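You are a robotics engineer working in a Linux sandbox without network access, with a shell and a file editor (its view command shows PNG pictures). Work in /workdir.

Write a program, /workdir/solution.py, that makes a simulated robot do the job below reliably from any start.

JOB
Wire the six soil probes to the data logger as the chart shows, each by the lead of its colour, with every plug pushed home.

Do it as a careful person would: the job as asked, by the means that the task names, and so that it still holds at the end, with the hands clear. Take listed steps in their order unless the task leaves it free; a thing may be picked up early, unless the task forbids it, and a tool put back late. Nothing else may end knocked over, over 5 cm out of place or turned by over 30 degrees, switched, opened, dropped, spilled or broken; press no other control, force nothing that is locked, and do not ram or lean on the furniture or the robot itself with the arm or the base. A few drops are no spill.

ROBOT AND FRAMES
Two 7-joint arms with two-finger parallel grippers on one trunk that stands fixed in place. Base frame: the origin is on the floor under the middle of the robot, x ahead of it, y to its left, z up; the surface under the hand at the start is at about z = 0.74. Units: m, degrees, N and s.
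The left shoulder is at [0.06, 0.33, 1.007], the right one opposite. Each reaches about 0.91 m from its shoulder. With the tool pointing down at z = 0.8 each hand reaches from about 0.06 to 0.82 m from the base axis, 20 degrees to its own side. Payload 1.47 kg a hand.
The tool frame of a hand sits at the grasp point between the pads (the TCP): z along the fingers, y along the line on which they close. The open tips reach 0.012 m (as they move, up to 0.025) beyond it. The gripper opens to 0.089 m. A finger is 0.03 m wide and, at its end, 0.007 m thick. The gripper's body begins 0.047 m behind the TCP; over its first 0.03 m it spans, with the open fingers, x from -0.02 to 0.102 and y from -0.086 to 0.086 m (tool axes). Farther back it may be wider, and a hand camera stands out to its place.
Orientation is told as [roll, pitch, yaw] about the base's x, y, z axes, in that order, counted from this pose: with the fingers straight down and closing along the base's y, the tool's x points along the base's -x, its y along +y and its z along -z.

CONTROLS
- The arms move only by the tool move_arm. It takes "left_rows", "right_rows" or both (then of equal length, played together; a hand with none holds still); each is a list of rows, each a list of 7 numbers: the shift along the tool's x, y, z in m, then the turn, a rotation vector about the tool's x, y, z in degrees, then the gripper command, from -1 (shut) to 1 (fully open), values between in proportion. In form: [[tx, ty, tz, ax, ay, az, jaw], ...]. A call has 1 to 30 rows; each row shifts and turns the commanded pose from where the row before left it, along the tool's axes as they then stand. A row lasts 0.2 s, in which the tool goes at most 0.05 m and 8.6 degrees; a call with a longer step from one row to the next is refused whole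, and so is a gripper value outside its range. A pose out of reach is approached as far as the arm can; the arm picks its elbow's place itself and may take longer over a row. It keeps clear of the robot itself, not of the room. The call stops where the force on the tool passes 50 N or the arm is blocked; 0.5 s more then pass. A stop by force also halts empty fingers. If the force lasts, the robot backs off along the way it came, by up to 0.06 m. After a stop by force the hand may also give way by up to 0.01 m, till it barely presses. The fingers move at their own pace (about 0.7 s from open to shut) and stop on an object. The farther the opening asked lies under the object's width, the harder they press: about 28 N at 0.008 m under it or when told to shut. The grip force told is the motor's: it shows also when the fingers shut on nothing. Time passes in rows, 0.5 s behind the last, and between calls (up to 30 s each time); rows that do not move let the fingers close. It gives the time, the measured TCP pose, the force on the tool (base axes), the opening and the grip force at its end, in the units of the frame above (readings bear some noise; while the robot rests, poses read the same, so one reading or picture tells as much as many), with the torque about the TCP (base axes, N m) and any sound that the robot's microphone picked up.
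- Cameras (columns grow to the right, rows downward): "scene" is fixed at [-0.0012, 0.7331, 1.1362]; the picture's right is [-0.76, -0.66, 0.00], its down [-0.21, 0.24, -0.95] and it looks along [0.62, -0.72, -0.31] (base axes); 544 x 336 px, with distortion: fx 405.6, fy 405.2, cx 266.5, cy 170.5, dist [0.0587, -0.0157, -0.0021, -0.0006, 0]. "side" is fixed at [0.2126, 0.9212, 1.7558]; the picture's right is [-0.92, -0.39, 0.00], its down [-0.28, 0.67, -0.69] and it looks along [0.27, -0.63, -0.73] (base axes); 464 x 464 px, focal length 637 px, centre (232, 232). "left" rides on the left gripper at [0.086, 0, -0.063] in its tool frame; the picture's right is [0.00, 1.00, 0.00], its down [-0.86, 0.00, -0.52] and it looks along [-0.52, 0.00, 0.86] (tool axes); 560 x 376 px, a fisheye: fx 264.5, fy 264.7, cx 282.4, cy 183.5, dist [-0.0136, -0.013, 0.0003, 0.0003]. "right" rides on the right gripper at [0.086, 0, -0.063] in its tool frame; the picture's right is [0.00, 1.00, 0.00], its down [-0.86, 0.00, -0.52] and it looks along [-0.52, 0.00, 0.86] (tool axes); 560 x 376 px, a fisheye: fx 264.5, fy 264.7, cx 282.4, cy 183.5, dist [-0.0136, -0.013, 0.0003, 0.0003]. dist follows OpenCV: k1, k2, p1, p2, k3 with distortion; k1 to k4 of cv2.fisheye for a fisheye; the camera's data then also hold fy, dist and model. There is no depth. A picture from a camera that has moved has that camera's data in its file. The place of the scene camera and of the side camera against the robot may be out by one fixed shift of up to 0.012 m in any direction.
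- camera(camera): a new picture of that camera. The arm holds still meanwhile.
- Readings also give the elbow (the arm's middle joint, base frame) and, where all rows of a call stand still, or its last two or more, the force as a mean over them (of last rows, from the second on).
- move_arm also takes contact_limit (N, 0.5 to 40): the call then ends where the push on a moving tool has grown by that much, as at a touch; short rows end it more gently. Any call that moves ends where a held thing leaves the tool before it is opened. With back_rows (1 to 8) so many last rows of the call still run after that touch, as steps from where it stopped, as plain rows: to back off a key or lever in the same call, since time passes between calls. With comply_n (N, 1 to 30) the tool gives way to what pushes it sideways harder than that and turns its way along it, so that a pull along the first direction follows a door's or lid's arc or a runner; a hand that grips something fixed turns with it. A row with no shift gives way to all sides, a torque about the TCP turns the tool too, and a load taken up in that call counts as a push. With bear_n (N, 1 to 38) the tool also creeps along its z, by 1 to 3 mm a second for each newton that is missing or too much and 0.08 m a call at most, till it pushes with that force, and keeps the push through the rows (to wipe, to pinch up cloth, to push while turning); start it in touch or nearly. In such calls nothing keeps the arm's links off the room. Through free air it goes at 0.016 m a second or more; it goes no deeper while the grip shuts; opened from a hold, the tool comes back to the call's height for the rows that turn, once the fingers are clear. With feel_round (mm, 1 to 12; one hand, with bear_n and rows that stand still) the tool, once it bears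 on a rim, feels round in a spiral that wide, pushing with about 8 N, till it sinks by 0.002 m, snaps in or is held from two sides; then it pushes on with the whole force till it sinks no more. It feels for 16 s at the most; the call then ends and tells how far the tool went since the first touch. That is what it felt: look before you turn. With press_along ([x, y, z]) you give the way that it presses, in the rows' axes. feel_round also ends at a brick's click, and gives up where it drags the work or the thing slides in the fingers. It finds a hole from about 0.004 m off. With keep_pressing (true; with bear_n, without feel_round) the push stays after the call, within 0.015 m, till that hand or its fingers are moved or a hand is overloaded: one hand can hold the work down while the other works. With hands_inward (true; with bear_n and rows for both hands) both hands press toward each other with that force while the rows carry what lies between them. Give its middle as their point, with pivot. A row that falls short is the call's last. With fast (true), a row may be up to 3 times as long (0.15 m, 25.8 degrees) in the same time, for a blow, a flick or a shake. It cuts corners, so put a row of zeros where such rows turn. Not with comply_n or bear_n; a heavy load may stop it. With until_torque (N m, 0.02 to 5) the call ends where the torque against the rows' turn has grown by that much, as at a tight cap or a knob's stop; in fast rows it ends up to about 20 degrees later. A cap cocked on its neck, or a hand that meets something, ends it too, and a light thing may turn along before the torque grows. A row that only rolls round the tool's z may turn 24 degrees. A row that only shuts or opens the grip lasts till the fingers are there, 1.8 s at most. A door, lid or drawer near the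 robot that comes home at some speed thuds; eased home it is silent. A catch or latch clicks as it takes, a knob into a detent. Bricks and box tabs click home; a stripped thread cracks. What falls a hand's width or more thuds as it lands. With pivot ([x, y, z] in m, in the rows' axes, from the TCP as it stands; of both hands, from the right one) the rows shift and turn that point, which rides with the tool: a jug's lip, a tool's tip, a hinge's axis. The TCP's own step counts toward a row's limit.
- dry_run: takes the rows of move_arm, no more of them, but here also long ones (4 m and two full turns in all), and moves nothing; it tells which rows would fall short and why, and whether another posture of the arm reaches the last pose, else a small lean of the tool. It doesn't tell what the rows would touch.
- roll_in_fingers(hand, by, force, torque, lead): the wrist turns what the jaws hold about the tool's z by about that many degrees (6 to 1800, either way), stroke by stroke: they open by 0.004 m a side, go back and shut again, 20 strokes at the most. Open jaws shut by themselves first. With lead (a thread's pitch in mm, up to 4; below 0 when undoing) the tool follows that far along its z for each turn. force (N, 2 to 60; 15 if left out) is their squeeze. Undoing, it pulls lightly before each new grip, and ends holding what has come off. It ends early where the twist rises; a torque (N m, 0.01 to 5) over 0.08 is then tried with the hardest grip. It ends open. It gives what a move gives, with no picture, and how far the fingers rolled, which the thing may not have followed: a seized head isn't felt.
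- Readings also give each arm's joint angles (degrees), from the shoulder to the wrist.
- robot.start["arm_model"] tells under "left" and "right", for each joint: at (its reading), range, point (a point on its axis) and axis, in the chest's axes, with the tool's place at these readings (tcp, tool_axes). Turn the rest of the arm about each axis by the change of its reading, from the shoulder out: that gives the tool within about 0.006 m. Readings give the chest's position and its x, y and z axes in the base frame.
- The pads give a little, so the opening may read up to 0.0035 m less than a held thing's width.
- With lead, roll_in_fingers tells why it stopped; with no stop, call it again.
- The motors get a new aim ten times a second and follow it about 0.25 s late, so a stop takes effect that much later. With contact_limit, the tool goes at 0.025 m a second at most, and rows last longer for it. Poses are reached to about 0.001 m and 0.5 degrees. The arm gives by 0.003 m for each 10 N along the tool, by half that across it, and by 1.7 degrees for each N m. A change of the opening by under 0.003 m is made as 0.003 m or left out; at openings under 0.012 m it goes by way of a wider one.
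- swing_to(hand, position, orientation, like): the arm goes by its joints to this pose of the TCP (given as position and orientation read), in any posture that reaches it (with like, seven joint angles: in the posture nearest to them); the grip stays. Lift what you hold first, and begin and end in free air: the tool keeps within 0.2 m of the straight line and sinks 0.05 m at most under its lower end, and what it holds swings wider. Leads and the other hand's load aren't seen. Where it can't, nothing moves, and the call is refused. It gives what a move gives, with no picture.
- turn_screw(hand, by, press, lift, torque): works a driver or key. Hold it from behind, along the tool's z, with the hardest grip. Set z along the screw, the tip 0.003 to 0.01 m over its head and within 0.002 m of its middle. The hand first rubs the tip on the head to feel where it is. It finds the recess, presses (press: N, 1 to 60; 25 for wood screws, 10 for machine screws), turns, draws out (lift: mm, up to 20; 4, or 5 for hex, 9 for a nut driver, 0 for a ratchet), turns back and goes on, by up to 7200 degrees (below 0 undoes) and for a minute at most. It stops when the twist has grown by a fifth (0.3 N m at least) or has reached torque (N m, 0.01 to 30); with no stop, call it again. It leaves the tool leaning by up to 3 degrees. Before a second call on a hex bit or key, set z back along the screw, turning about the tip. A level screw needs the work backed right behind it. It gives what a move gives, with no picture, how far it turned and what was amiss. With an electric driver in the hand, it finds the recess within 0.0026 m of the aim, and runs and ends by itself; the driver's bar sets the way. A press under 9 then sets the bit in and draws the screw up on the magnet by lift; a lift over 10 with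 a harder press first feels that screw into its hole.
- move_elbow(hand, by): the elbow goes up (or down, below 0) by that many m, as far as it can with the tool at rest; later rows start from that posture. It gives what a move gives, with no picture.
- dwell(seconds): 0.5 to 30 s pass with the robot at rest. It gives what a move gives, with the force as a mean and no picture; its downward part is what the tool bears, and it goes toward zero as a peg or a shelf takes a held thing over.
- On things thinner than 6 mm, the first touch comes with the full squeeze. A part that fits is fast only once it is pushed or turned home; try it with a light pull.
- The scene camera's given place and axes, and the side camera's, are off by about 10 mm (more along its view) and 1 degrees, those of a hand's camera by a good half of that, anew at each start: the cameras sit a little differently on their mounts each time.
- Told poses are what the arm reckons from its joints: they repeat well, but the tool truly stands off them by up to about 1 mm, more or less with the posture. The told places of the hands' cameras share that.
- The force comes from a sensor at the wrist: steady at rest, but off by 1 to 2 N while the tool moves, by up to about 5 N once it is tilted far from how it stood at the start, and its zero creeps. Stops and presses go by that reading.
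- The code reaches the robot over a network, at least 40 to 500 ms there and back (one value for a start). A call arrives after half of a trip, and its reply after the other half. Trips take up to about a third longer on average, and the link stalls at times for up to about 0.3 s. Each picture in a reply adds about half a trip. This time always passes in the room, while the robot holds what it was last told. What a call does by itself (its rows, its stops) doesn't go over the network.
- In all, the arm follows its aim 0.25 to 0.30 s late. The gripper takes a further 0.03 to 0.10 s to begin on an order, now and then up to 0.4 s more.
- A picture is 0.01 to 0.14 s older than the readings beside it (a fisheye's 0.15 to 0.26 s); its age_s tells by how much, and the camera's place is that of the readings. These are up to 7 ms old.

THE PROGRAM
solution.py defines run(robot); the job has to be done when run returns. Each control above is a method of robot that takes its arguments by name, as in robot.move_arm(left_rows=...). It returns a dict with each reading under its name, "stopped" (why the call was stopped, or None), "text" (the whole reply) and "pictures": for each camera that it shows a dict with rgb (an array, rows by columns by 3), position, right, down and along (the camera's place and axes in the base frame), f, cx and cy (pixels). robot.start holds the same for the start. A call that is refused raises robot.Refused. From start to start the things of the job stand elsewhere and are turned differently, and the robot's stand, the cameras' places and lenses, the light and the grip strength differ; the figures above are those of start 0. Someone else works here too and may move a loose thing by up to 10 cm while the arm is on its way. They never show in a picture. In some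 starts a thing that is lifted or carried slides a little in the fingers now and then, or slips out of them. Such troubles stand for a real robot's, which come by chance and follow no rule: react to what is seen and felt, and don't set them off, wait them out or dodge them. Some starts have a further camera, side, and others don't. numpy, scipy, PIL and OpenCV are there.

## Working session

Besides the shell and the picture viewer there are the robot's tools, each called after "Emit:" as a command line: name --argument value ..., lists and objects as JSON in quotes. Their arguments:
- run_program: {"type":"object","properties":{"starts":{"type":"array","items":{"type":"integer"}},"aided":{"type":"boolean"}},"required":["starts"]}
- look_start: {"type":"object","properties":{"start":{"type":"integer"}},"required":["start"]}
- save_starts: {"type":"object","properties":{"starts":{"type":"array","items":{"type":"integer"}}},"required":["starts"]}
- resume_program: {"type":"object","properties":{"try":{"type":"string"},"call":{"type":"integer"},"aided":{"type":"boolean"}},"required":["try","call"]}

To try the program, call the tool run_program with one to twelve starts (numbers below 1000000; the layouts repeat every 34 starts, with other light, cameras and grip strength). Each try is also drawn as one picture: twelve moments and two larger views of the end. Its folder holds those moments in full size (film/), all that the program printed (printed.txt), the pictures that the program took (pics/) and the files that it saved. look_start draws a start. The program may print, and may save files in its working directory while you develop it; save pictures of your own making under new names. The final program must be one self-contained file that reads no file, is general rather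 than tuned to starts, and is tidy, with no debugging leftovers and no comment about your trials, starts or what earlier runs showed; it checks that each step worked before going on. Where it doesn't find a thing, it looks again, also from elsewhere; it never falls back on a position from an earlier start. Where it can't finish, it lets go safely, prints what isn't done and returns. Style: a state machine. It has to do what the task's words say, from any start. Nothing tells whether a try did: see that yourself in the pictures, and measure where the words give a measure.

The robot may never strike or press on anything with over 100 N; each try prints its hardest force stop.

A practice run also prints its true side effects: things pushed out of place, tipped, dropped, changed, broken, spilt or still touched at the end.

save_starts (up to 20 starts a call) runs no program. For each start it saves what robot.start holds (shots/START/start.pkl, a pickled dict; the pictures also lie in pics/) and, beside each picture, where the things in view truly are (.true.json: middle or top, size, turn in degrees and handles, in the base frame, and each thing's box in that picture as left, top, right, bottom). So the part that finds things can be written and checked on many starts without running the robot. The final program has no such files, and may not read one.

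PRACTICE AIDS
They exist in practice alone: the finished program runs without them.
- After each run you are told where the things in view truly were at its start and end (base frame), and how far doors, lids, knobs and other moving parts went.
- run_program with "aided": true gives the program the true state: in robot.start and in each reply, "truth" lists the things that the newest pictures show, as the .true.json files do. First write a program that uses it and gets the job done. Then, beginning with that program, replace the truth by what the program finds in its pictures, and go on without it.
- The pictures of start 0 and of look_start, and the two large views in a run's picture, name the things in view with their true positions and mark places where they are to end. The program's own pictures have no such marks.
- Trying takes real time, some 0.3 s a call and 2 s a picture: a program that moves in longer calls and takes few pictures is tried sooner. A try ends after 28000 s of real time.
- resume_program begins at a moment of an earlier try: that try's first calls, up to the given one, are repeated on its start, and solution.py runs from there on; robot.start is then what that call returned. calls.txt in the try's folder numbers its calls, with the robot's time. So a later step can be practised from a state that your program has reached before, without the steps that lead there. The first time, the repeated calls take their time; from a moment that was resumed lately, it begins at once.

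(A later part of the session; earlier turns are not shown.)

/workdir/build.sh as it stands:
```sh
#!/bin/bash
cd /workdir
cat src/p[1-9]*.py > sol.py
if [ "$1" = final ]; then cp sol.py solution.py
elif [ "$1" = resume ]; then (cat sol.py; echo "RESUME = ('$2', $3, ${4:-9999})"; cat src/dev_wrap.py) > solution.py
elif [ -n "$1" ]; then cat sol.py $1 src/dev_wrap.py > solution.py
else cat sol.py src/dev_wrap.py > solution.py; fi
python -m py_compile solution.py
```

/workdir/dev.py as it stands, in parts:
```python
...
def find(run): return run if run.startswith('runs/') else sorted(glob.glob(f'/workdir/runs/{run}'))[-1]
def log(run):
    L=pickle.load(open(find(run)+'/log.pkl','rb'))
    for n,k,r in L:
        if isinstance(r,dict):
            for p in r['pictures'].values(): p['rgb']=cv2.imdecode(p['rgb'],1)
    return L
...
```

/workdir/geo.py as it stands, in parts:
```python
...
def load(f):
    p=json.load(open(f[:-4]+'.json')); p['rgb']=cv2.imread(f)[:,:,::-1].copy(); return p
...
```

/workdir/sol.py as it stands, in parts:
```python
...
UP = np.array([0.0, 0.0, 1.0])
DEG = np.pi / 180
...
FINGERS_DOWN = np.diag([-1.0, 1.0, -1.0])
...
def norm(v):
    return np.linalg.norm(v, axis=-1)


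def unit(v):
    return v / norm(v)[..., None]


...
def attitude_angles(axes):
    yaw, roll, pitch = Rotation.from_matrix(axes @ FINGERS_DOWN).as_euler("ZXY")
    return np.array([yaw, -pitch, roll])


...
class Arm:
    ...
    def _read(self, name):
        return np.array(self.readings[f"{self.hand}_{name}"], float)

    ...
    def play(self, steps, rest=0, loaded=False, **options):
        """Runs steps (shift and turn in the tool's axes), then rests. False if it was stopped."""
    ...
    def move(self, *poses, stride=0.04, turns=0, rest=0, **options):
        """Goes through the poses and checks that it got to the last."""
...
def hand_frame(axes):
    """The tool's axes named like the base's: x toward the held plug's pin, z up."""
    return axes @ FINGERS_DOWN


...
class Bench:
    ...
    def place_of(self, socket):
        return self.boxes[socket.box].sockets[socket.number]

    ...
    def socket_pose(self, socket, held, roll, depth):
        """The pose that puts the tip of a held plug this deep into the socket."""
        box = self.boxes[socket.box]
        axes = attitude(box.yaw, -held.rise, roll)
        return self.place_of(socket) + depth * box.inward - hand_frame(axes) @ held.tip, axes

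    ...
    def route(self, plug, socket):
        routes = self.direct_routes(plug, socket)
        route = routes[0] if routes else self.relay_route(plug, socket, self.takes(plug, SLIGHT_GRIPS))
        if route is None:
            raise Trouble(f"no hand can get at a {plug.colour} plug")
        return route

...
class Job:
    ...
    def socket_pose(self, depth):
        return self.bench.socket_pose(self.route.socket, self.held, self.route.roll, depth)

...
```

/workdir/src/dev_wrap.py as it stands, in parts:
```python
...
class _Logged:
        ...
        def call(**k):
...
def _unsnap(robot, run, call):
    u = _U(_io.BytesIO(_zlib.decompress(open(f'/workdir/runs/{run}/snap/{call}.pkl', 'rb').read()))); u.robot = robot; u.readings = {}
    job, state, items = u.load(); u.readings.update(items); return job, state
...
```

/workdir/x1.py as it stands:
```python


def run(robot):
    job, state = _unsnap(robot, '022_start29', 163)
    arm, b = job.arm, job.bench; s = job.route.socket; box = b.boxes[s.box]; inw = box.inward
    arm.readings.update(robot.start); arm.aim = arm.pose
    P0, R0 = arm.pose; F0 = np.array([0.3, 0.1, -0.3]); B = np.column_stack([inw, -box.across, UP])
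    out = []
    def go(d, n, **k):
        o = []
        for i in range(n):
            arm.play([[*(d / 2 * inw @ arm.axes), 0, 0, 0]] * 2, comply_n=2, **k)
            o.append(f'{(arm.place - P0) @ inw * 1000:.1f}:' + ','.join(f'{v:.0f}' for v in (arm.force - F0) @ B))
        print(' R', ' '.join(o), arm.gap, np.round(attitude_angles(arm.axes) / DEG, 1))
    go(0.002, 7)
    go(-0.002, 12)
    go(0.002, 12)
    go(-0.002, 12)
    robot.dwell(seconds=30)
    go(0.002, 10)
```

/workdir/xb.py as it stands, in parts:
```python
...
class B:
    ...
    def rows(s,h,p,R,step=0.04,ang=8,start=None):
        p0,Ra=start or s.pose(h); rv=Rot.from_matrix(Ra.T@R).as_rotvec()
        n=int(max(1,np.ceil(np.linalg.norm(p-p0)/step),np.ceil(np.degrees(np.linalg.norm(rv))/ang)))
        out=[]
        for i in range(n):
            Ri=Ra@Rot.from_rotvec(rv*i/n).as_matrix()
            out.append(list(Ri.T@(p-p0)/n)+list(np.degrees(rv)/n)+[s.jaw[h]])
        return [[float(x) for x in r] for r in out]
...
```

Emit:
resume_program --try "030_start29" --call 176

```text
start 29: the program ran to its end; ended at 489 s after 54 calls; force stops 0; side effects: white lead b is still touched; picture: runs/033_start29/film.png
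truly, at the start (base frame, m): probe lead middle [0.387, 0.315, 0.744]; probe plug middle [0.321, 0.168, 0.746], turned 4.0 degrees; probe plug middle [0.361, 0.156, 0.746], turned 19.0 degrees; probe lead middle [0.466, 0.474, 0.743]; probe plug middle [0.433, 0.317, 0.747], turned -45.0 degrees; probe plug middle [0.471, 0.314, 0.746], turned 132.0 degrees; probe lead middle [0.38, 0.313, 0.744]; probe plug middle [0.433, 0.164, 0.746], turned -158.0 degrees; probe plug middle [0.469, 0.177, 0.746], turned -158.0 degrees; probe lead middle [0.377, -0.094, 0.743]; probe plug middle [0.337, 0.068, 0.746], turned -172.0 degrees; probe plug middle [0.375, 0.06, 0.746], turned 6.0 degrees; probe lead middle [0.446, -0.118, 0.742]; probe plug middle [0.419, 0.041, 0.746], turned 127.0 degrees; probe plug middle [0.456, 0.043, 0.746], turned 25.0 degrees; probe lead middle [0.52, -0.099, 0.742]
truly, at the end (base frame, m): probe lead middle [0.387, 0.314, 0.743]; probe plug middle [0.321, 0.168, 0.747], turned 45.0 degrees; probe plug middle [0.36, 0.155, 0.747], turned 168.0 degrees; probe lead middle [0.461, 0.427, 0.743]; probe plug middle [0.429, 0.3, 0.747], turned -88.0 degrees; probe plug middle [0.514, 0.251, 0.747], turned -162.0 degrees; probe lead middle [0.384, 0.311, 0.744]; probe plug middle [0.433, 0.164, 0.747], turned -158.0 degrees; probe plug middle [0.471, 0.17, 0.747], turned -154.0 degrees; probe lead middle [0.376, -0.094, 0.743]; probe plug middle [0.337, 0.068, 0.746], turned -171.0 degrees; probe plug middle [0.375, 0.06, 0.746], turned 5.0 degrees; probe lead middle [0.438, -0.156, 0.751]; probe plug middle [0.421, 0.015, 0.747], turned 171.0 degrees; probe plug middle [0.578, -0.109, 0.787], turned -136.0 degrees; probe lead middle [0.521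, -0.098, 0.743]
 0 not done 55 calls 65 s
```

```bash
cd /workdir && grep -v '^  #' runs/033*/out.txt | cut -c1-320
```

```text
 R 0.9:-19,1,1 2.7:-20,2,1 9.9:-7,-1,-4 11.4:-9,-0,-3 13.7:-8,-1,-4 14.7:-9,-0,-3 18.1:-8,-0,-3 0.0128 [-11.2   2.6   0.2]
 R 18.0:-3,-1,-5 18.0:0,-3,-6 17.8:5,-5,-8 16.3:5,-4,-8 14.9:7,-4,-9 13.8:8,-3,-8 11.8:7,-2,-8 10.3:7,-2,-9 8.9:9,-1,-9 7.4:9,-1,-8 5.5:10,-2,-10 3.0:8,-0,-7 0.0131 [-10.6   3.8   0.3]
 R 3.1:3,1,-6 3.1:-3,5,-3 3.2:-6,6,-1 4.6:-6,4,-2 5.5:-9,3,-2 7.2:-9,3,-2 8.2:-10,3,-1 10.3:-9,2,-2 12.9:-8,1,-2 13.6:-10,2,-2 16.6:-9,1,-2 17.9:-9,1,-2 0.0128 [-11.    3.    0.3]
 R 17.8:-7,0,-3 17.8:-2,-1,-4 17.6:4,-5,-8 16.8:6,-5,-8 15.6:7,-4,-8 14.5:7,-2,-7 13.2:8,-2,-8 11.3:9,-2,-8 9.6:9,-2,-8 7.7:9,-1,-8 6.0:9,-1,-8 4.0:9,-0,-8 0.0128 [-10.7   4.    0.2]
 R 4.0:4,1,-6 4.0:1,3,-5 4.1:-4,4,-3 4.5:-8,5,-2 5.7:-8,3,-2 7.2:-9,3,-1 8.6:-9,3,-1 10.9:-9,2,-1 12.5:-8,2,-1 15.3:-9,2,-2 0.0128 [-10.9   3.1   0.3]
```

```bash
cd /workdir
cat > t21.py <<'E'
from dev import *
from scipy.optimize import nnls
def jac(model, q):
    pts, ax = np.array(model['point'], float), unit(np.array(model['axis'], float)); tcp = np.array(model['tcp'], float)
    for i, a in enumerate(np.radians(np.array(q) - model['at'])):
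        R = Rotation.from_rotvec(ax[i] * a)
        pts[i+1:] = pts[i] + R.apply(pts[i+1:] - pts[i]) if i < 6 else pts[i+1:]
        if i < 6: ax[i+1:] = R.apply(ax[i+1:])
        tcp = pts[i] + R.apply(tcp - pts[i])
    return np.vstack([np.cross(ax, tcp - pts).T, ax.T]), tcp
if __name__ == '__main__':
    A, y, tag = [], [], []
    for run in ['022_start0', '022_start25', '022_start29', '022_start36', '023*', '024*', '025*', '026*', '030*', '029*']:
        L = log(run); M = log('022_start' + find(run).split('start')[1])[0][2]['arm_model']
        chain = {}
        for i in range(1, len(L)):
            n, k, r = L[i]
            if n == 'camera': continue
            if n != 'move_arm' or set(k) - {'left_rows', 'right_rows'} or r['stopped']: chain = {}; continue
            h = 'left' if 'left_rows' in k else 'right'; rows = np.array(k[h + '_rows'])
            R = Rotation.from_euler('xyz', r[h + '_orientation'], degrees=True).as_matrix() @ FINGERS_DOWN
            P = np.array(r[h + '_position']); W = np.r_[r[h + '_contact_force'], r[h + '_wrist_torque']]
            if np.abs(rows[:, 3:6]).max() > 0.01 or np.abs(rows[:, :3]).sum() > 0.012: chain = {}
            d = R @ rows[:, :3].sum(0)
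            if h in chain:
                P0, R0, W0, d0, cnt = chain[h]; d0 = d0 + d
                if norm((W - W0)[:3]) > 5:
                    J, _ = jac(M[h], r[h + '_joint angles'])
                    e = np.r_[d0 - (P - P0), -Rotation.from_matrix(R @ R0.T).as_rotvec()]
                    A.append(J * (J.T @ (W0 - W))); y.append(e); tag.append((run, i))
                chain[h] = (P0, R0, W0, d0, cnt + 1) if cnt < 5 else (P, R, W, np.zeros(3), 0)
            else: chain = {h: (P, R, W, np.zeros(3), 0)}
    A = np.array(A); y = np.array(y); w = np.array([1, 1, 1, .2, .2, .2])
    f = least_squares(lambda c: ((A @ c - y) * w).ravel() * 1000, np.full(7, 0.002), loss='soft_l1', bounds=(0, 1)); c = f.x
    print(len(A), 'compliance deg/Nm', np.degrees(c)); e = A @ c - y
    print('rms y', y.std(0) * 1000, 'res', np.median(np.abs(e), 0) * 1480)
    for i in range(0, len(A), 12): print(tag[i], np.round(y[i] * 1000, 1), np.round(A[i] @ c * 1000, 1))
E
python t21.py
```

```text
170 compliance deg/Nm [0.046  0.0868 0.0803 0.0642 0.2629 0.2129 1.0739]
rms y [ 4.2627  1.6463  3.1141  4.6412 10.0413  2.9504] res [1.3221 0.5861 1.8529 1.3921 2.9727 1.9012]
('022_start0', 55) [ 3.  -0.5 -0.4 -2.8 -6.6 -0.1] [ 2.5 -0.9  0.4 -1.8 -9.1 -1. ]
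('022_start0', 133) [ 3.5 -0.2  0.4  1.6 -8.8  0.1] [  3.2   0.3   1.8   0.1 -11.9   0.8]
('022_start0', 244) [  4.5   3.3   0.9   5.2 -13.    5.2] [  3.7   4.2   2.3   6.8 -13.1   5.9]
('022_start25', 72) [  5.1  -1.2   0.   -2.  -10.3  -1.7] [  3.7  -1.5   2.8  -3.1 -13.5  -2.8]
('022_start25', 181) [  6.1  -0.3   1.9  -2.3 -20.9   0.1] [  5.2  -0.2   3.3  -1.6 -17.9  -1.5]
('022_start29', 104) [  5.3  -2.    2.3  -3.1 -20.8  -3.6] [  4.7  -2.    2.9  -3.4 -15.6   0.1]
('022_start29', 171) [ 12.7   2.2   2.8  -7.4 -27.    6.9] [ 10.7   2.6   4.3  -6.1 -24.6   3. ]
('022_start36', 117) [ 1.8  1.5  0.   1.7 -7.   1.9] [ 1.5  0.7  0.4  0.9 -5.1 -0.7]
('024*', 5) [ 2.  -0.3 -1.2 -0.  -1.7 -0. ] [ 1.8  0.2  0.5 -0.3 -6.  -0.3]
('025*', 14) [  3.2  -1.2   2.8  -0.3 -12.2  -3.5] [  3.   -1.1   2.1  -2.4 -10.3  -0.6]
('030*', 18) [-7.7  1.   0.2  9.2 10.7  2.1] [-5.6  0.9 -2.7  9.  15.2  2.3]
('030*', 56) [-2.8  0.4  0.4 -0.4  7.2  1.6] [-2.5  0.5 -1.3  4.2  6.6  0.7]
('030*', 96) [-3.8  0.6  0.2  4.4  4.5  1.7] [-2.9  0.8 -1.3  5.6  8.3  0.6]
('029*', 12) [ -5.3  -2.2 -22.3 -23.7  20.4  -1.1] [ -8.6  -3.1 -21.5 -27.2  31.6   7.1]
('029*', 91) [ 0.  -0.4 -2.7  0.1  7.  -0. ] [-0.5  0.1 -1.3  1.2  1.7  0.6]
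```

```bash
cd /workdir && cat > x_wr.py <<'E'


JOINT_GIVE = np.radians([0.05, 0.08, 0.08, 0.07, 0.25, 0.25, 1.0])
def give(model, q):
    pts, ax = np.array(model['point'], float), unit(np.array(model['axis'], float)); pts = np.vstack([pts, model['tcp']])
    for i, a in enumerate(q - np.radians(model['at'])):
        R = Rotation.from_rotvec(ax[i] * a); pts[i:] = pts[i] + R.apply(pts[i:] - pts[i]); ax[i:] = R.apply(ax[i:])
    J = np.vstack([np.cross(ax, pts[7] - pts[:7]).T, ax.T])
    return J * JOINT_GIVE @ J.T


def run(robot):
    job, state = _unsnap(robot, *ST)
    arm, b = job.arm, job.bench; s = job.route.socket; box = b.boxes[s.box]; inw = box.inward
    model = _pickle.load(open(f'/workdir/runs/{ST[0]}/log.pkl', 'rb'))[0][2]['arm_model'][arm.hand]
    P0, R0 = job.socket_pose(-0.004)
    arm.move((P0, R0), rest=3)
    F0, M0 = arm.force, arm._read('wrist_torque')
    B = np.column_stack([inw, -box.across, UP])
    centre = -np.sign((b.place_of(s) - box.middle) @ box.across) * box.across
    arm.play([], rest=3, bear_n=5, feel_round=3, press_along=(inw @ R0).tolist())
    felt = arm.place; pin = felt + hand_frame(arm.axes) @ job.held.tip - 0.0045 * inw
    def wrench():
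        f = arm.force - F0
        return f, arm._read('wrist_torque') - M0 + np.cross((arm.place - pin) - inw * ((arm.place - felt) @ inw), f)
    def state():
        f, m = wrench()
        return f'{np.round((arm.place - felt) @ B * 1000, 1)} F {np.round(f @ B, 1)} M {np.round(m @ B, 2)} ang {np.round((attitude_angles(arm.axes) - attitude_angles(R0)) / DEG, 1)} {arm.heard}'
    print(' R felt', np.round((felt - P0) @ B * 1000, 1), state(), 'centre', np.round(centre @ B))
    def step(push, side, down):
        f, m = wrench(); m = m - inw * (m @ inw); lever = arm.place - pin
        df = np.clip(-(push * inw + side * centre - down * UP) - f, -5, 5)
        d = -0.9 * give(model, arm.joints) @ np.r_[df, -m - np.cross(lever, df)]
        turn = np.clip(10 * m, -1.5, 1.5) * DEG
        d += np.r_[-0.00007 * df + np.cross(turn, lever), turn]
        arm.play([[*d[:3] @ arm.axes, *np.degrees(d[3:]) @ arm.axes]], rest=2, loaded=True)
        print(' R', push, side, down, state())
    arm.heard = ''
    for push in (4, 7, 10, 12, 13, 14, 15, 16, 17, 18, 19, 20, 21, 22):
        k = min(1, push / 10)
        step(push, SIDE * k, DOWN * k)
        if 'snap' in arm.heard or (arm.place - felt) @ inw > 0.005: break
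    if 'snap' in arm.heard:
        arm.heard = ''; home = arm.place
        for push in range(12, 30, 2):
            step(push, SIDE, DOWN)
            if (arm.place - home) @ inw > 0.003: break
E
(cat x_wr.py; echo "ST = ('022_start29', 68); SIDE, DOWN = 7, 8") > x1.py; ./build.sh x1.py
```

```text
(no output)
```

Emit:
resume_program --try "022_start29" --call 68

```text
start 29: the program ran to its end; ended at 167 s after 14 calls; force stops 0; side effects: yellow lead b is still touched; picture: runs/034_start29/film.png
truly, at the start (base frame, m): probe lead middle [0.387, 0.315, 0.744]; probe plug middle [0.321, 0.168, 0.746], turned 4.0 degrees; probe plug middle [0.361, 0.156, 0.746], turned 19.0 degrees; probe lead middle [0.466, 0.474, 0.743]; probe plug middle [0.433, 0.317, 0.747], turned -45.0 degrees; probe plug middle [0.471, 0.314, 0.746], turned 132.0 degrees; probe lead middle [0.38, 0.313, 0.744]; probe plug middle [0.433, 0.164, 0.746], turned -158.0 degrees; probe plug middle [0.469, 0.177, 0.746], turned -158.0 degrees; probe lead middle [0.377, -0.094, 0.743]; probe plug middle [0.337, 0.068, 0.746], turned -172.0 degrees; probe plug middle [0.375, 0.06, 0.746], turned 6.0 degrees; probe lead middle [0.446, -0.118, 0.742]; probe plug middle [0.419, 0.041, 0.746], turned 127.0 degrees; probe plug middle [0.456, 0.043, 0.746], turned 25.0 degrees; probe lead middle [0.52, -0.099, 0.742]
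truly, at the end (base frame, m): probe lead middle [0.387, 0.315, 0.744]; probe plug middle [0.321, 0.168, 0.746], turned 35.0 degrees; probe plug middle [0.361, 0.156, 0.746], turned -3.0 degrees; probe lead middle [0.463, 0.403, 0.75]; probe plug middle [0.429, 0.305, 0.747], turned -9.0 degrees; probe plug middle [0.567, 0.267, 0.784], turned 101.0 degrees; probe lead middle [0.38, 0.313, 0.744]; probe plug middle [0.433, 0.164, 0.746], turned -158.0 degrees; probe plug middle [0.469, 0.177, 0.746], turned -158.0 degrees; probe lead middle [0.377, -0.094, 0.743]; probe plug middle [0.337, 0.068, 0.746], turned -172.0 degrees; probe plug middle [0.375, 0.06, 0.746], turned 6.0 degrees; probe lead middle [0.446, -0.118, 0.742]; probe plug middle [0.419, 0.041, 0.746], turned 127.0 degrees; probe plug middle [0.456, 0.043, 0.746], turned 25.0 degrees; probe lead middle [0.521, -0.098, 0.743]
 0 not done 15 calls 16 s
```

```bash
cd /workdir && grep -v '^  #' runs/034*/out.txt | cut -c1-220
```

```text
 R felt [11.1 -0.2  0.7] [0. 0. 0.] F [-0.9  0.2  0.1] M [-0.02  0.01  0.  ] ang [-0.1 -1.1 -0.1]  centre [ 0. -1.  0.]
 R 4 2.8000000000000003 3.2 [-0.1 -0.2  0. ] F [-3.4  2.   2.3] M [-0.03 -0.02 -0.  ] ang [ 0.1 -1.1  0.1] 
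 R 7 4.8999999999999995 5.6 [-0.1 -0.5 -0.2] F [-3.3  5.7  1.8] M [-0.01  0.01  0.02] ang [ 0.4 -0.9  0. ] 
 R 10 7 8 [ 0.  -0.7 -0.4] F [-7.5  6.1  5. ] M [-0.01  0.    0.01] ang [ 0.4 -0.9  0. ] 
 R 12 7 8 [ 0.3 -1.  -0.4] F [-8.5  7.9  5.2] M [0.01 0.01 0.02] ang [ 0.6 -0.9  0.2] 
 R 13 7 8 [ 0.9 -1.1 -0.4] F [-10.2   7.7   5.7] M [-0.01 -0.    0.01] ang [ 0.6 -1.   0.2] 
 R 14 7 8 [ 1.4 -1.1 -0.6] F [-12.8   7.3   6.5] M [-0.02  0.04 -0.01] ang [ 0.5 -1.2  0.1] 
 R 15 7 8 [ 1.7 -0.9 -0.4] F [-13.    7.3   5.4] M [-0.    0.01  0.  ] ang [ 0.5 -1.3  0.1] 
 R 16 7 8 [ 1.9 -0.7 -0.7] F [-15.7   6.8   7.5] M [-0.02  0.06 -0.02] ang [ 0.5 -1.4  0.1] 
 R 17 7 8 [ 2.3 -0.9 -0.8] F [-14.9   6.4   6.1] M [-0.    0.02 -0.02] ang [ 0.4 -1.8  0.1] 
 R 18 7 8 [ 3.5 -0.9 -1.1] F [-14.7   7.3   6. ] M [ 0.01  0.04 -0.03] ang [ 0.3 -2.2  0.2] 
 R 19 7 8 [ 4.7 -0.8 -1.2] F [-13.7   7.8   3.7] M [ 0.01  0.05 -0.05] ang [ 0.3 -2.3  0.2] 
 R 20 7 8 [ 6.  -0.2 -1. ] F [-14.2   8.4   5.3] M [-0.02  0.02 -0.01] ang [-0.4 -2.8  0.1] 
```

```bash
cd /workdir && ls && wc -l src/*
```

```text
__pycache__
build.sh
cam.py
dev.py
ed.py
geo.py
kin.py
lg.sh
mont.py
old
pics
replay.py
runs
shots
show.py
sock.py
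sol.py
solution.py
src
start0
t11.py
t12.py
t13.py
t14.py
t15.py
t16.py
t17.py
t18.py
t19.py
t20.py
t21.py
v
x1.py
x_crit.py
x_exp.py
x_hold.py
x_shape.py
x_survey.py
x_tap.py
x_wr.py
xb.py
   70 src/dev_wrap.py
  108 src/p1_geometry.py
  204 src/p2_sockets.py
  170 src/p3_plugs.py
   78 src/p4_chart.py
  221 src/p5_arm.py
  241 src/p6_plan.py
  324 src/p7_job.py
 1416 total
```

```bash
cd /workdir && cat src/p7_job.py
```

```text
# ---------------------------------------------------------------- the job

SURVEY_STATIONS = [  # from the logger: back and to the arm's own side; then height, lean and outward yaw
    (0.18, 0.00, 0.95, 45, 0), (0.17, 0.02, 0.92, 20, 25), (0.16, 0.17, 0.93, 35, 20), (0.14, 0.12, 0.92, 0, 10),
    (0.17, 0.13, 0.94, -20, 20), (0.17, 0.03, 0.92, 0, 50), (0.20, 0.03, 0.94, -10, 85)]
TABLE_STATIONS = SURVEY_STATIONS[3:]
STATION_SHIFTS = np.array([[0, 0, 0], [-0.03, 0.05, 0.02], [0.02, -0.04, 0.01]])
PLUG_GAPS = (0.0115, 0.0138)  # what the gripper reads with a barrel, and nothing else, between its pads
STANDOFF = 0.04
BEARING_DOWN = 6.5  # newtons
MOST_TROUBLES = 8


class State(Enum):
    SURVEY = auto()    # find the boxes, read the chart, find the plugs
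    PLAN = auto()      # choose the next plug, its socket and the arm
    SEARCH = auto()    # look for plugs that are missing
    LOOK = auto()      # see the plug afresh from above
    GRIP = auto()
    CARRY = auto()
    AIM = auto()       # measure the socket and the plug in the hand
    FEEL = auto()      # find the hole with the pin
    REGRIP = auto()    # take hold behind the barrel, which would slide in the fingers under the push
    PUSH = auto()
    RELEASE = auto()
    PUT_DOWN = auto()  # lay the plug where it can be gripped better
    RECOVER = auto()
    INSPECT = auto()
    FINISH = auto()
    END = auto()


class Job:
    """The state machine. The method of a state's name does its step and returns the next state."""

    def __init__(self, robot):
        readings = dict(robot.start)
        self.arms = {hand: Arm(robot, hand, readings) for hand in HANDS}
        self.arm = self.arms["left"]  # the arm at work; the other one is parked
        self.middle = np.array([0.62, 0.05, TABLE_Z])  # where the work centres, until the logger is found
        self.bench = self.route = None
        self.held = None  # the plug in the hand's frame
        self.overhead = None  # the last view of the plug from above
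        self.unloaded = None  # what the force sensor reads just before the pin touches
        self.failed = None  # the state that ran into the last trouble
        self.troubles = self.searches = 0

    def step(self, state):
        try:
            return getattr(self, state.name.lower())()
        except Trouble as trouble:
            print(f"{state.name}: {trouble}")
            self.troubles, self.failed = self.troubles + 1, state
            if state is State.FINISH:
                return State.END
            return State.RECOVER if self.troubles < MOST_TROUBLES else State.FINISH

    # ------------------------------------------------------------ looking about

    def engage(self, arm, posture, place, axes, rest=0):
        """Brings an empty hand to a pose in free air, with the other hand out of its way."""
        if arm is not self.arm:
            self.arm.park(parking(self.arm.side, self.middle))
            self.arm = arm
        arm.adopt(posture, place, axes)
        arm.travel(place, axes, rest)

    def tour(self, arm, stations, shift):
        """The views from these stations."""
        for back, aside, z, lean, yaw in stations:
            place = at_height(self.middle + [-back, arm.side * aside, 0], z) + shift
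            least = arm.side * arm.model.azimuth(place) + (45 if arm.hand == "right" else 30) * DEG
            axes = attitude(arm.side * max(yaw * DEG, least), lean * DEG)
            place = arm.model.within_reach(place, axes)
            if arm is self.arm and back != stations[0][0]:
                arm.travel(place, axes, rest=3)
            else:
                self.engage(arm, ELBOW_UP[arm.hand], place, axes, rest=3)
            yield arm.look()

    def find_the_boxes(self):
        arm, boxes, views = self.arms["right"], {}, []
        for x, y in ((0.45, 0.04), (0.43, 0.14), (0.45, -0.06), (0.39, 0.08), (0.50, 0.0)):
            self.engage(arm, ELBOW_UP["right"], np.array([x, y, 1.0]), attitude(0, 45 * DEG), rest=3)
            views.append(arm.look())
            loggers = find_boxes(views[-1], "logger")
            if loggers:
                self.middle = boxes.setdefault(LOGGER, loggers[0]).middle
                for planter in find_boxes(views[-1], "planter"):
                    boxes.setdefault(LOGGER + (1 if planter.middle[1] < self.middle[1] else -1), planter)
            if len(boxes) == 3:
                return [boxes[i] for i in range(3)], views
        raise Trouble("the logger and the planters are not all in sight")

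    def survey(self):
        boxes, chart_views = self.find_the_boxes()
        shift = STATION_SHIFTS[self.troubles % len(STATION_SHIFTS)]
        tours = {hand: list(self.tour(arm, SURVEY_STATIONS, shift)) for hand, arm in self.arms.items()}
        views = chart_views + tours["right"] + tours["left"]
        boxes, mounts, misses = calibrate(views, boxes)
        if np.median(np.concatenate(misses)) > 0.6:
            raise Trouble("the views of the sockets don't agree")
        points = table_grid(boxes)[::4, ::4]
        for hand, arm in self.arms.items():
            table = np.vstack([view.sample(points)[open_table(view, points, boxes)] for view in tours[hand]])
            arm.mount, arm.grey = mounts[hand], np.median(np.log(table + 6), 0)
        for view in views:
            view.grey = self.arms[view.hand].grey
        for box in boxes:
            box.labels = learn_labels(views, box)
        sockets = read_chart(chart_views + [tour[0] for tour in tours.values()], boxes)
        if sockets is None:
            raise Trouble("the chart can't be read")
        self.bench = Bench(self.arms, boxes, sockets)
        plugs = [plug for tour in tours.values() for view in tour[-len(TABLE_STATIONS):]
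                 for plug in self.bench.update(view)]
        self.bench.front = min([plug.middle[0] for plug in plugs if plug.score > 0.85], default=self.bench.front)
        return State.PLAN

    def search(self):
        if self.searches >= 2 * len(STATION_SHIFTS):
            return State.FINISH
        arm = self.arm if self.searches % 2 == 0 else self.arms[HANDS[self.arm.hand == HANDS[0]]]
        shift = STATION_SHIFTS[self.searches // 2]
        self.searches += 1
        for view in self.tour(arm, TABLE_STATIONS, shift):
            if self.bench.update(view):
                break
        return State.PLAN

    def track(self, view, number):
        """Measures a box's place anew. Returns how far it has moved."""
        box, filled = self.bench.boxes[number], self.bench.filled(number)
        found = track_box(view, box, filled) or track_box(view, search_box(view, box), filled)
        if found is None:
            raise Trouble(f"the sockets of a {box.kind} are not in sight")
        self.bench.boxes[number] = found
        return norm(found.sockets - box.sockets).max()

    # ------------------------------------------------------------ from the table into a socket

    def plan(self):
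        if all(socket.done for socket in self.bench.sockets):
            return State.INSPECT
        move = self.bench.next_move()
        if move is None:
            return State.SEARCH
        self.bench.setbacks[move[0].colour] += 1
        self.route = self.bench.route(*move)
        return State.LOOK

    def look(self):
        bench, route = self.bench, self.route
        place, axes = bench.grip_pose(route.plug, route.grip)
        self.engage(route.arm, route.posture, at_height(place, TRAVEL_Z), axes, rest=3)
        bench.stance = route.arm, route.posture
        if abs(self.arm.gap - GRIP_GAP) > 0.002:
            self.arm.set_gap(GRIP_GAP)
        self.overhead = self.arm.look()
        bench.forget(route.plug)
        plugs = [plug for plug in bench.update(self.overhead)
                 if plug.colour == route.plug.colour and norm(plug.middle - route.plug.middle) < 0.02]
        if not plugs:
            return State.PLAN
        plug = fit_plug([self.overhead], plugs[0], np.array([0.01, 0.01, 0.0005, 0.3, 0.02]))
        self.route = bench.route(plug, route.socket)
        same_way = bench.stance == (self.route.arm, self.route.posture) and abs(wrap(plug.yaw - route.plug.yaw)) < 0.5
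        return State.GRIP if same_way else State.LOOK

    def grip(self):
        bench, route, arm = self.bench, self.route, self.arm
        place, axes = bench.grip_pose(route.plug, route.grip)
        arm.move((at_height(place, TRAVEL_Z), axes), (place + 0.1 * UP, axes))
        arm.move((place + 0.04 * UP, axes), rest=2, contact_limit=6)
        plug = fit_plug([self.overhead, arm.look()], route.plug, np.array([0.005, 0.005, 0.001, 0.2, 0.05]))
        if plug.score < 0.5 or norm(plug.middle - route.plug.middle) > 0.006:
            raise Trouble(f"the {plug.colour} plug is not where it was")
        plug = bench.resting(plug)
        place, axes = bench.grip_pose(plug, route.grip)
        arm.move((place + 0.018 * UP, axes), contact_limit=6)
        if not arm.feel_toward(place + 0.006 * UP, 4, 0.002):
            arm.feel_toward(place - 0.003 * UP, 4, 0.0008)
        arm.shift(0.0007 * UP)
        if arm.place[2] - place[2] > 0.006:
            raise Trouble(f"the fingers don't get down beside the {plug.colour} plug")
        arm.set_gap(0)
        if arm.gap > PLUG_GAPS[1]:
            arm.set_gap(GRIP_GAP)
            arm.move((place + 0.0045 * UP, axes))
            arm.set_gap(0)
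        bench.forget(plug)
        held = plug.seen_from(arm.place, hand_frame(arm.axes))
        self.held = replace(held, middle=held.middle * [1, 0, 1], yaw=0.0)
        if not PLUG_GAPS[0] < arm.gap < PLUG_GAPS[1]:
            raise Trouble(f"the fingers don't hold the {plug.colour} plug alone")
        self.first_sight = self.see_held(arm.look())
        return State.CARRY if route.spot is None else State.PUT_DOWN

    def see_held(self, view):
        """The plug as the view shows it between the fingers, in the hand's frame."""
        place, frame = self.arm.place, hand_frame(self.arm.axes)
        expected = self.held.seen_from(-place @ frame, frame.T)
        return fit_plug([view], expected, np.array([0.005, 0.001, 0.001, 0.03, 0.1])).seen_from(place, frame)

    def socket_pose(self, depth):
        return self.bench.socket_pose(self.route.socket, self.held, self.route.roll, depth)

    def carry(self):
        self.arm.move(*self.bench.carry_path(self.arm.pose, self.socket_pose(-STANDOFF)), rest=3, contact_limit=6)
        return State.AIM

    def aim(self):
        view = self.arm.look()
        if self.track(view, self.route.socket.box) > 0.015:
            return State.CARRY
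        sight = self.see_held(view)
        print("  held", self.held.middle * 1000, self.held.rise / DEG, "first", self.first_sight.middle * 1000, self.first_sight.rise / DEG, self.first_sight.score, "now", sight.middle * 1000, sight.rise / DEG, sight.score)
        return State.FEEL

    def feel(self):
        arm, inward = self.arm, self.bench.boxes[self.route.socket.box].inward
        before, axes = self.socket_pose(-0.004)
        arm.move((before, axes), rest=2, contact_limit=6)
        self.unloaded = arm.force
        for width in (3, 6):
            arm.play([], rest=3, bear_n=5, feel_round=width, press_along=(inward @ axes).tolist())
            print("  depth", (arm.place - before) @ inward - 0.004, (arm.place - before) @ np.cross(inward, UP), (arm.place - before)[2])
            if (arm.place - before) @ inward > 0.0105:
                return State.REGRIP
            arm.move((before, axes))
        raise Trouble(f"the {self.held.colour} plug doesn't find its socket")

    def regrip(self):
        arm, socket = self.arm, self.route.socket
        box = self.bench.boxes[socket.box]
        aside = (arm.place + hand_frame(arm.axes) @ self.held.tip - self.bench.place_of(socket)) @ box.across
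        place, axes = self.bench.push_pose(socket, self.route.roll)
        arm.set_gap(GRIP_GAP)
        self.held = None
        arm.move((place + aside * box.across, axes), rest=2, contact_limit=6)
        self.unloaded = arm.force
        arm.set_gap(0)
        return State.PUSH

    def push(self):
        """Pushes in short steps till the plug snaps in, bearing down on it so that the box stays in place."""
        arm, box = self.arm, self.bench.boxes[self.route.socket.box]
        start, arm.heard = arm.place, ""
        for advance in (0.002, 0.004) + 8 * (0.0025,):
            load = arm.force - self.unloaded
            ease = np.clip(load @ box.across / 3000, -0.001, 0.001) * box.across
            down = np.clip((BEARING_DOWN - load[2]) / 2500, -0.001, 0.0025) * UP
            arm.press(advance * box.inward + ease - down)
            if "snap" in arm.heard:
                return State.RELEASE
            if (arm.place - start) @ box.inward > 0.013 or -load @ box.inward > 28:
                break
        raise Trouble(f"the {self.route.socket.colour} plug doesn't go home")

    def release(self):
        bench, arm, socket = self.bench, self.arm, self.route.socket
        arm.set_gap(GRIP_GAP)
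        self.held, socket.done, self.searches = None, True, 0
        bench.setbacks[socket.colour] = 0
        inward = bench.boxes[socket.box].inward
        arm.aim = arm.pose
        arm.move((arm.place - 0.003 * inward, arm.axes), (arm.place + 0.04 * UP - 0.02 * inward, arm.axes), rest=2)
        self.track(arm.look(), socket.box)
        return State.PLAN

    # ------------------------------------------------------------ setbacks and the end

    def put_down(self):
        bench, arm, spot = self.bench, self.arm, self.route.spot
        place, axes = bench.grip_pose(spot, self.route.grip)
        arm.move(*bench.carry_path(arm.pose, (place + 0.015 * UP, axes)), contact_limit=6)
        arm.feel_toward(place + 0.001 * UP, 3, 0.001)
        arm.set_gap(GRIP_GAP)
        self.held = None
        bench.loose[spot.colour].insert(0, replace(spot, score=1.0, crowding=0.0))
        self.route = bench.route(bench.loose[spot.colour][0], self.route.socket)
        return State.LOOK

    def recover(self):
        """Lays down what the hand still holds, and looks at the table again."""
        bench, arm, route = self.bench, self.arm, self.route
        if self.held is not None and arm.gap > 0.008:
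            if bench.box_distance(arm.place) < 0.05 and arm.place[2] > bench.table_z + SOCKET_HEIGHT:
                arm.play(arm.steps((arm.place - 0.03 * bench.boxes[route.socket.box].inward, arm.axes)), contact_limit=8)
            if self.failed not in (State.PUT_DOWN, State.RECOVER):
                plug = replace(route.plug, middle=at_height(arm.place, route.plug.middle[2]), yaw=attitude_angles(arm.axes)[0])
                relay = bench.relay_route(plug, route.socket, [(0, arm, route.posture, route.grip, arm.pose)])
                self.route = replace(route, spot=relay.spot if relay else route.plug)
                return State.PUT_DOWN
            arm.feel_toward(at_height(arm.place, bench.table_z + FINGER_DEPTH), 4, 0.002)
        self.held = None
        if arm.gap < GRIP_GAP - 0.002:
            arm.set_gap(GRIP_GAP)
        arm.rise()
        if bench is None:
            return State.SURVEY
        bench.update(arm.look())
        return State.PLAN

    def inspect(self):
        return State.FINISH

    def finish(self):
        arm = self.arm
        arm.set_gap(GRIP_GAP)
        arm.park(parking(arm.side, self.middle))
        if self.bench is None:
            print("Not done: no probe is wired.")
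        else:
            for socket in self.bench.sockets:
                if not socket.done:
                    print(f"Not done: the {socket.colour} lead is not plugged into its {self.bench.boxes[socket.box].kind}.")
        return State.END


def run(robot):
    job, state = Job(robot), State.SURVEY
    while state is not State.END:
        state = job.step(state)
```

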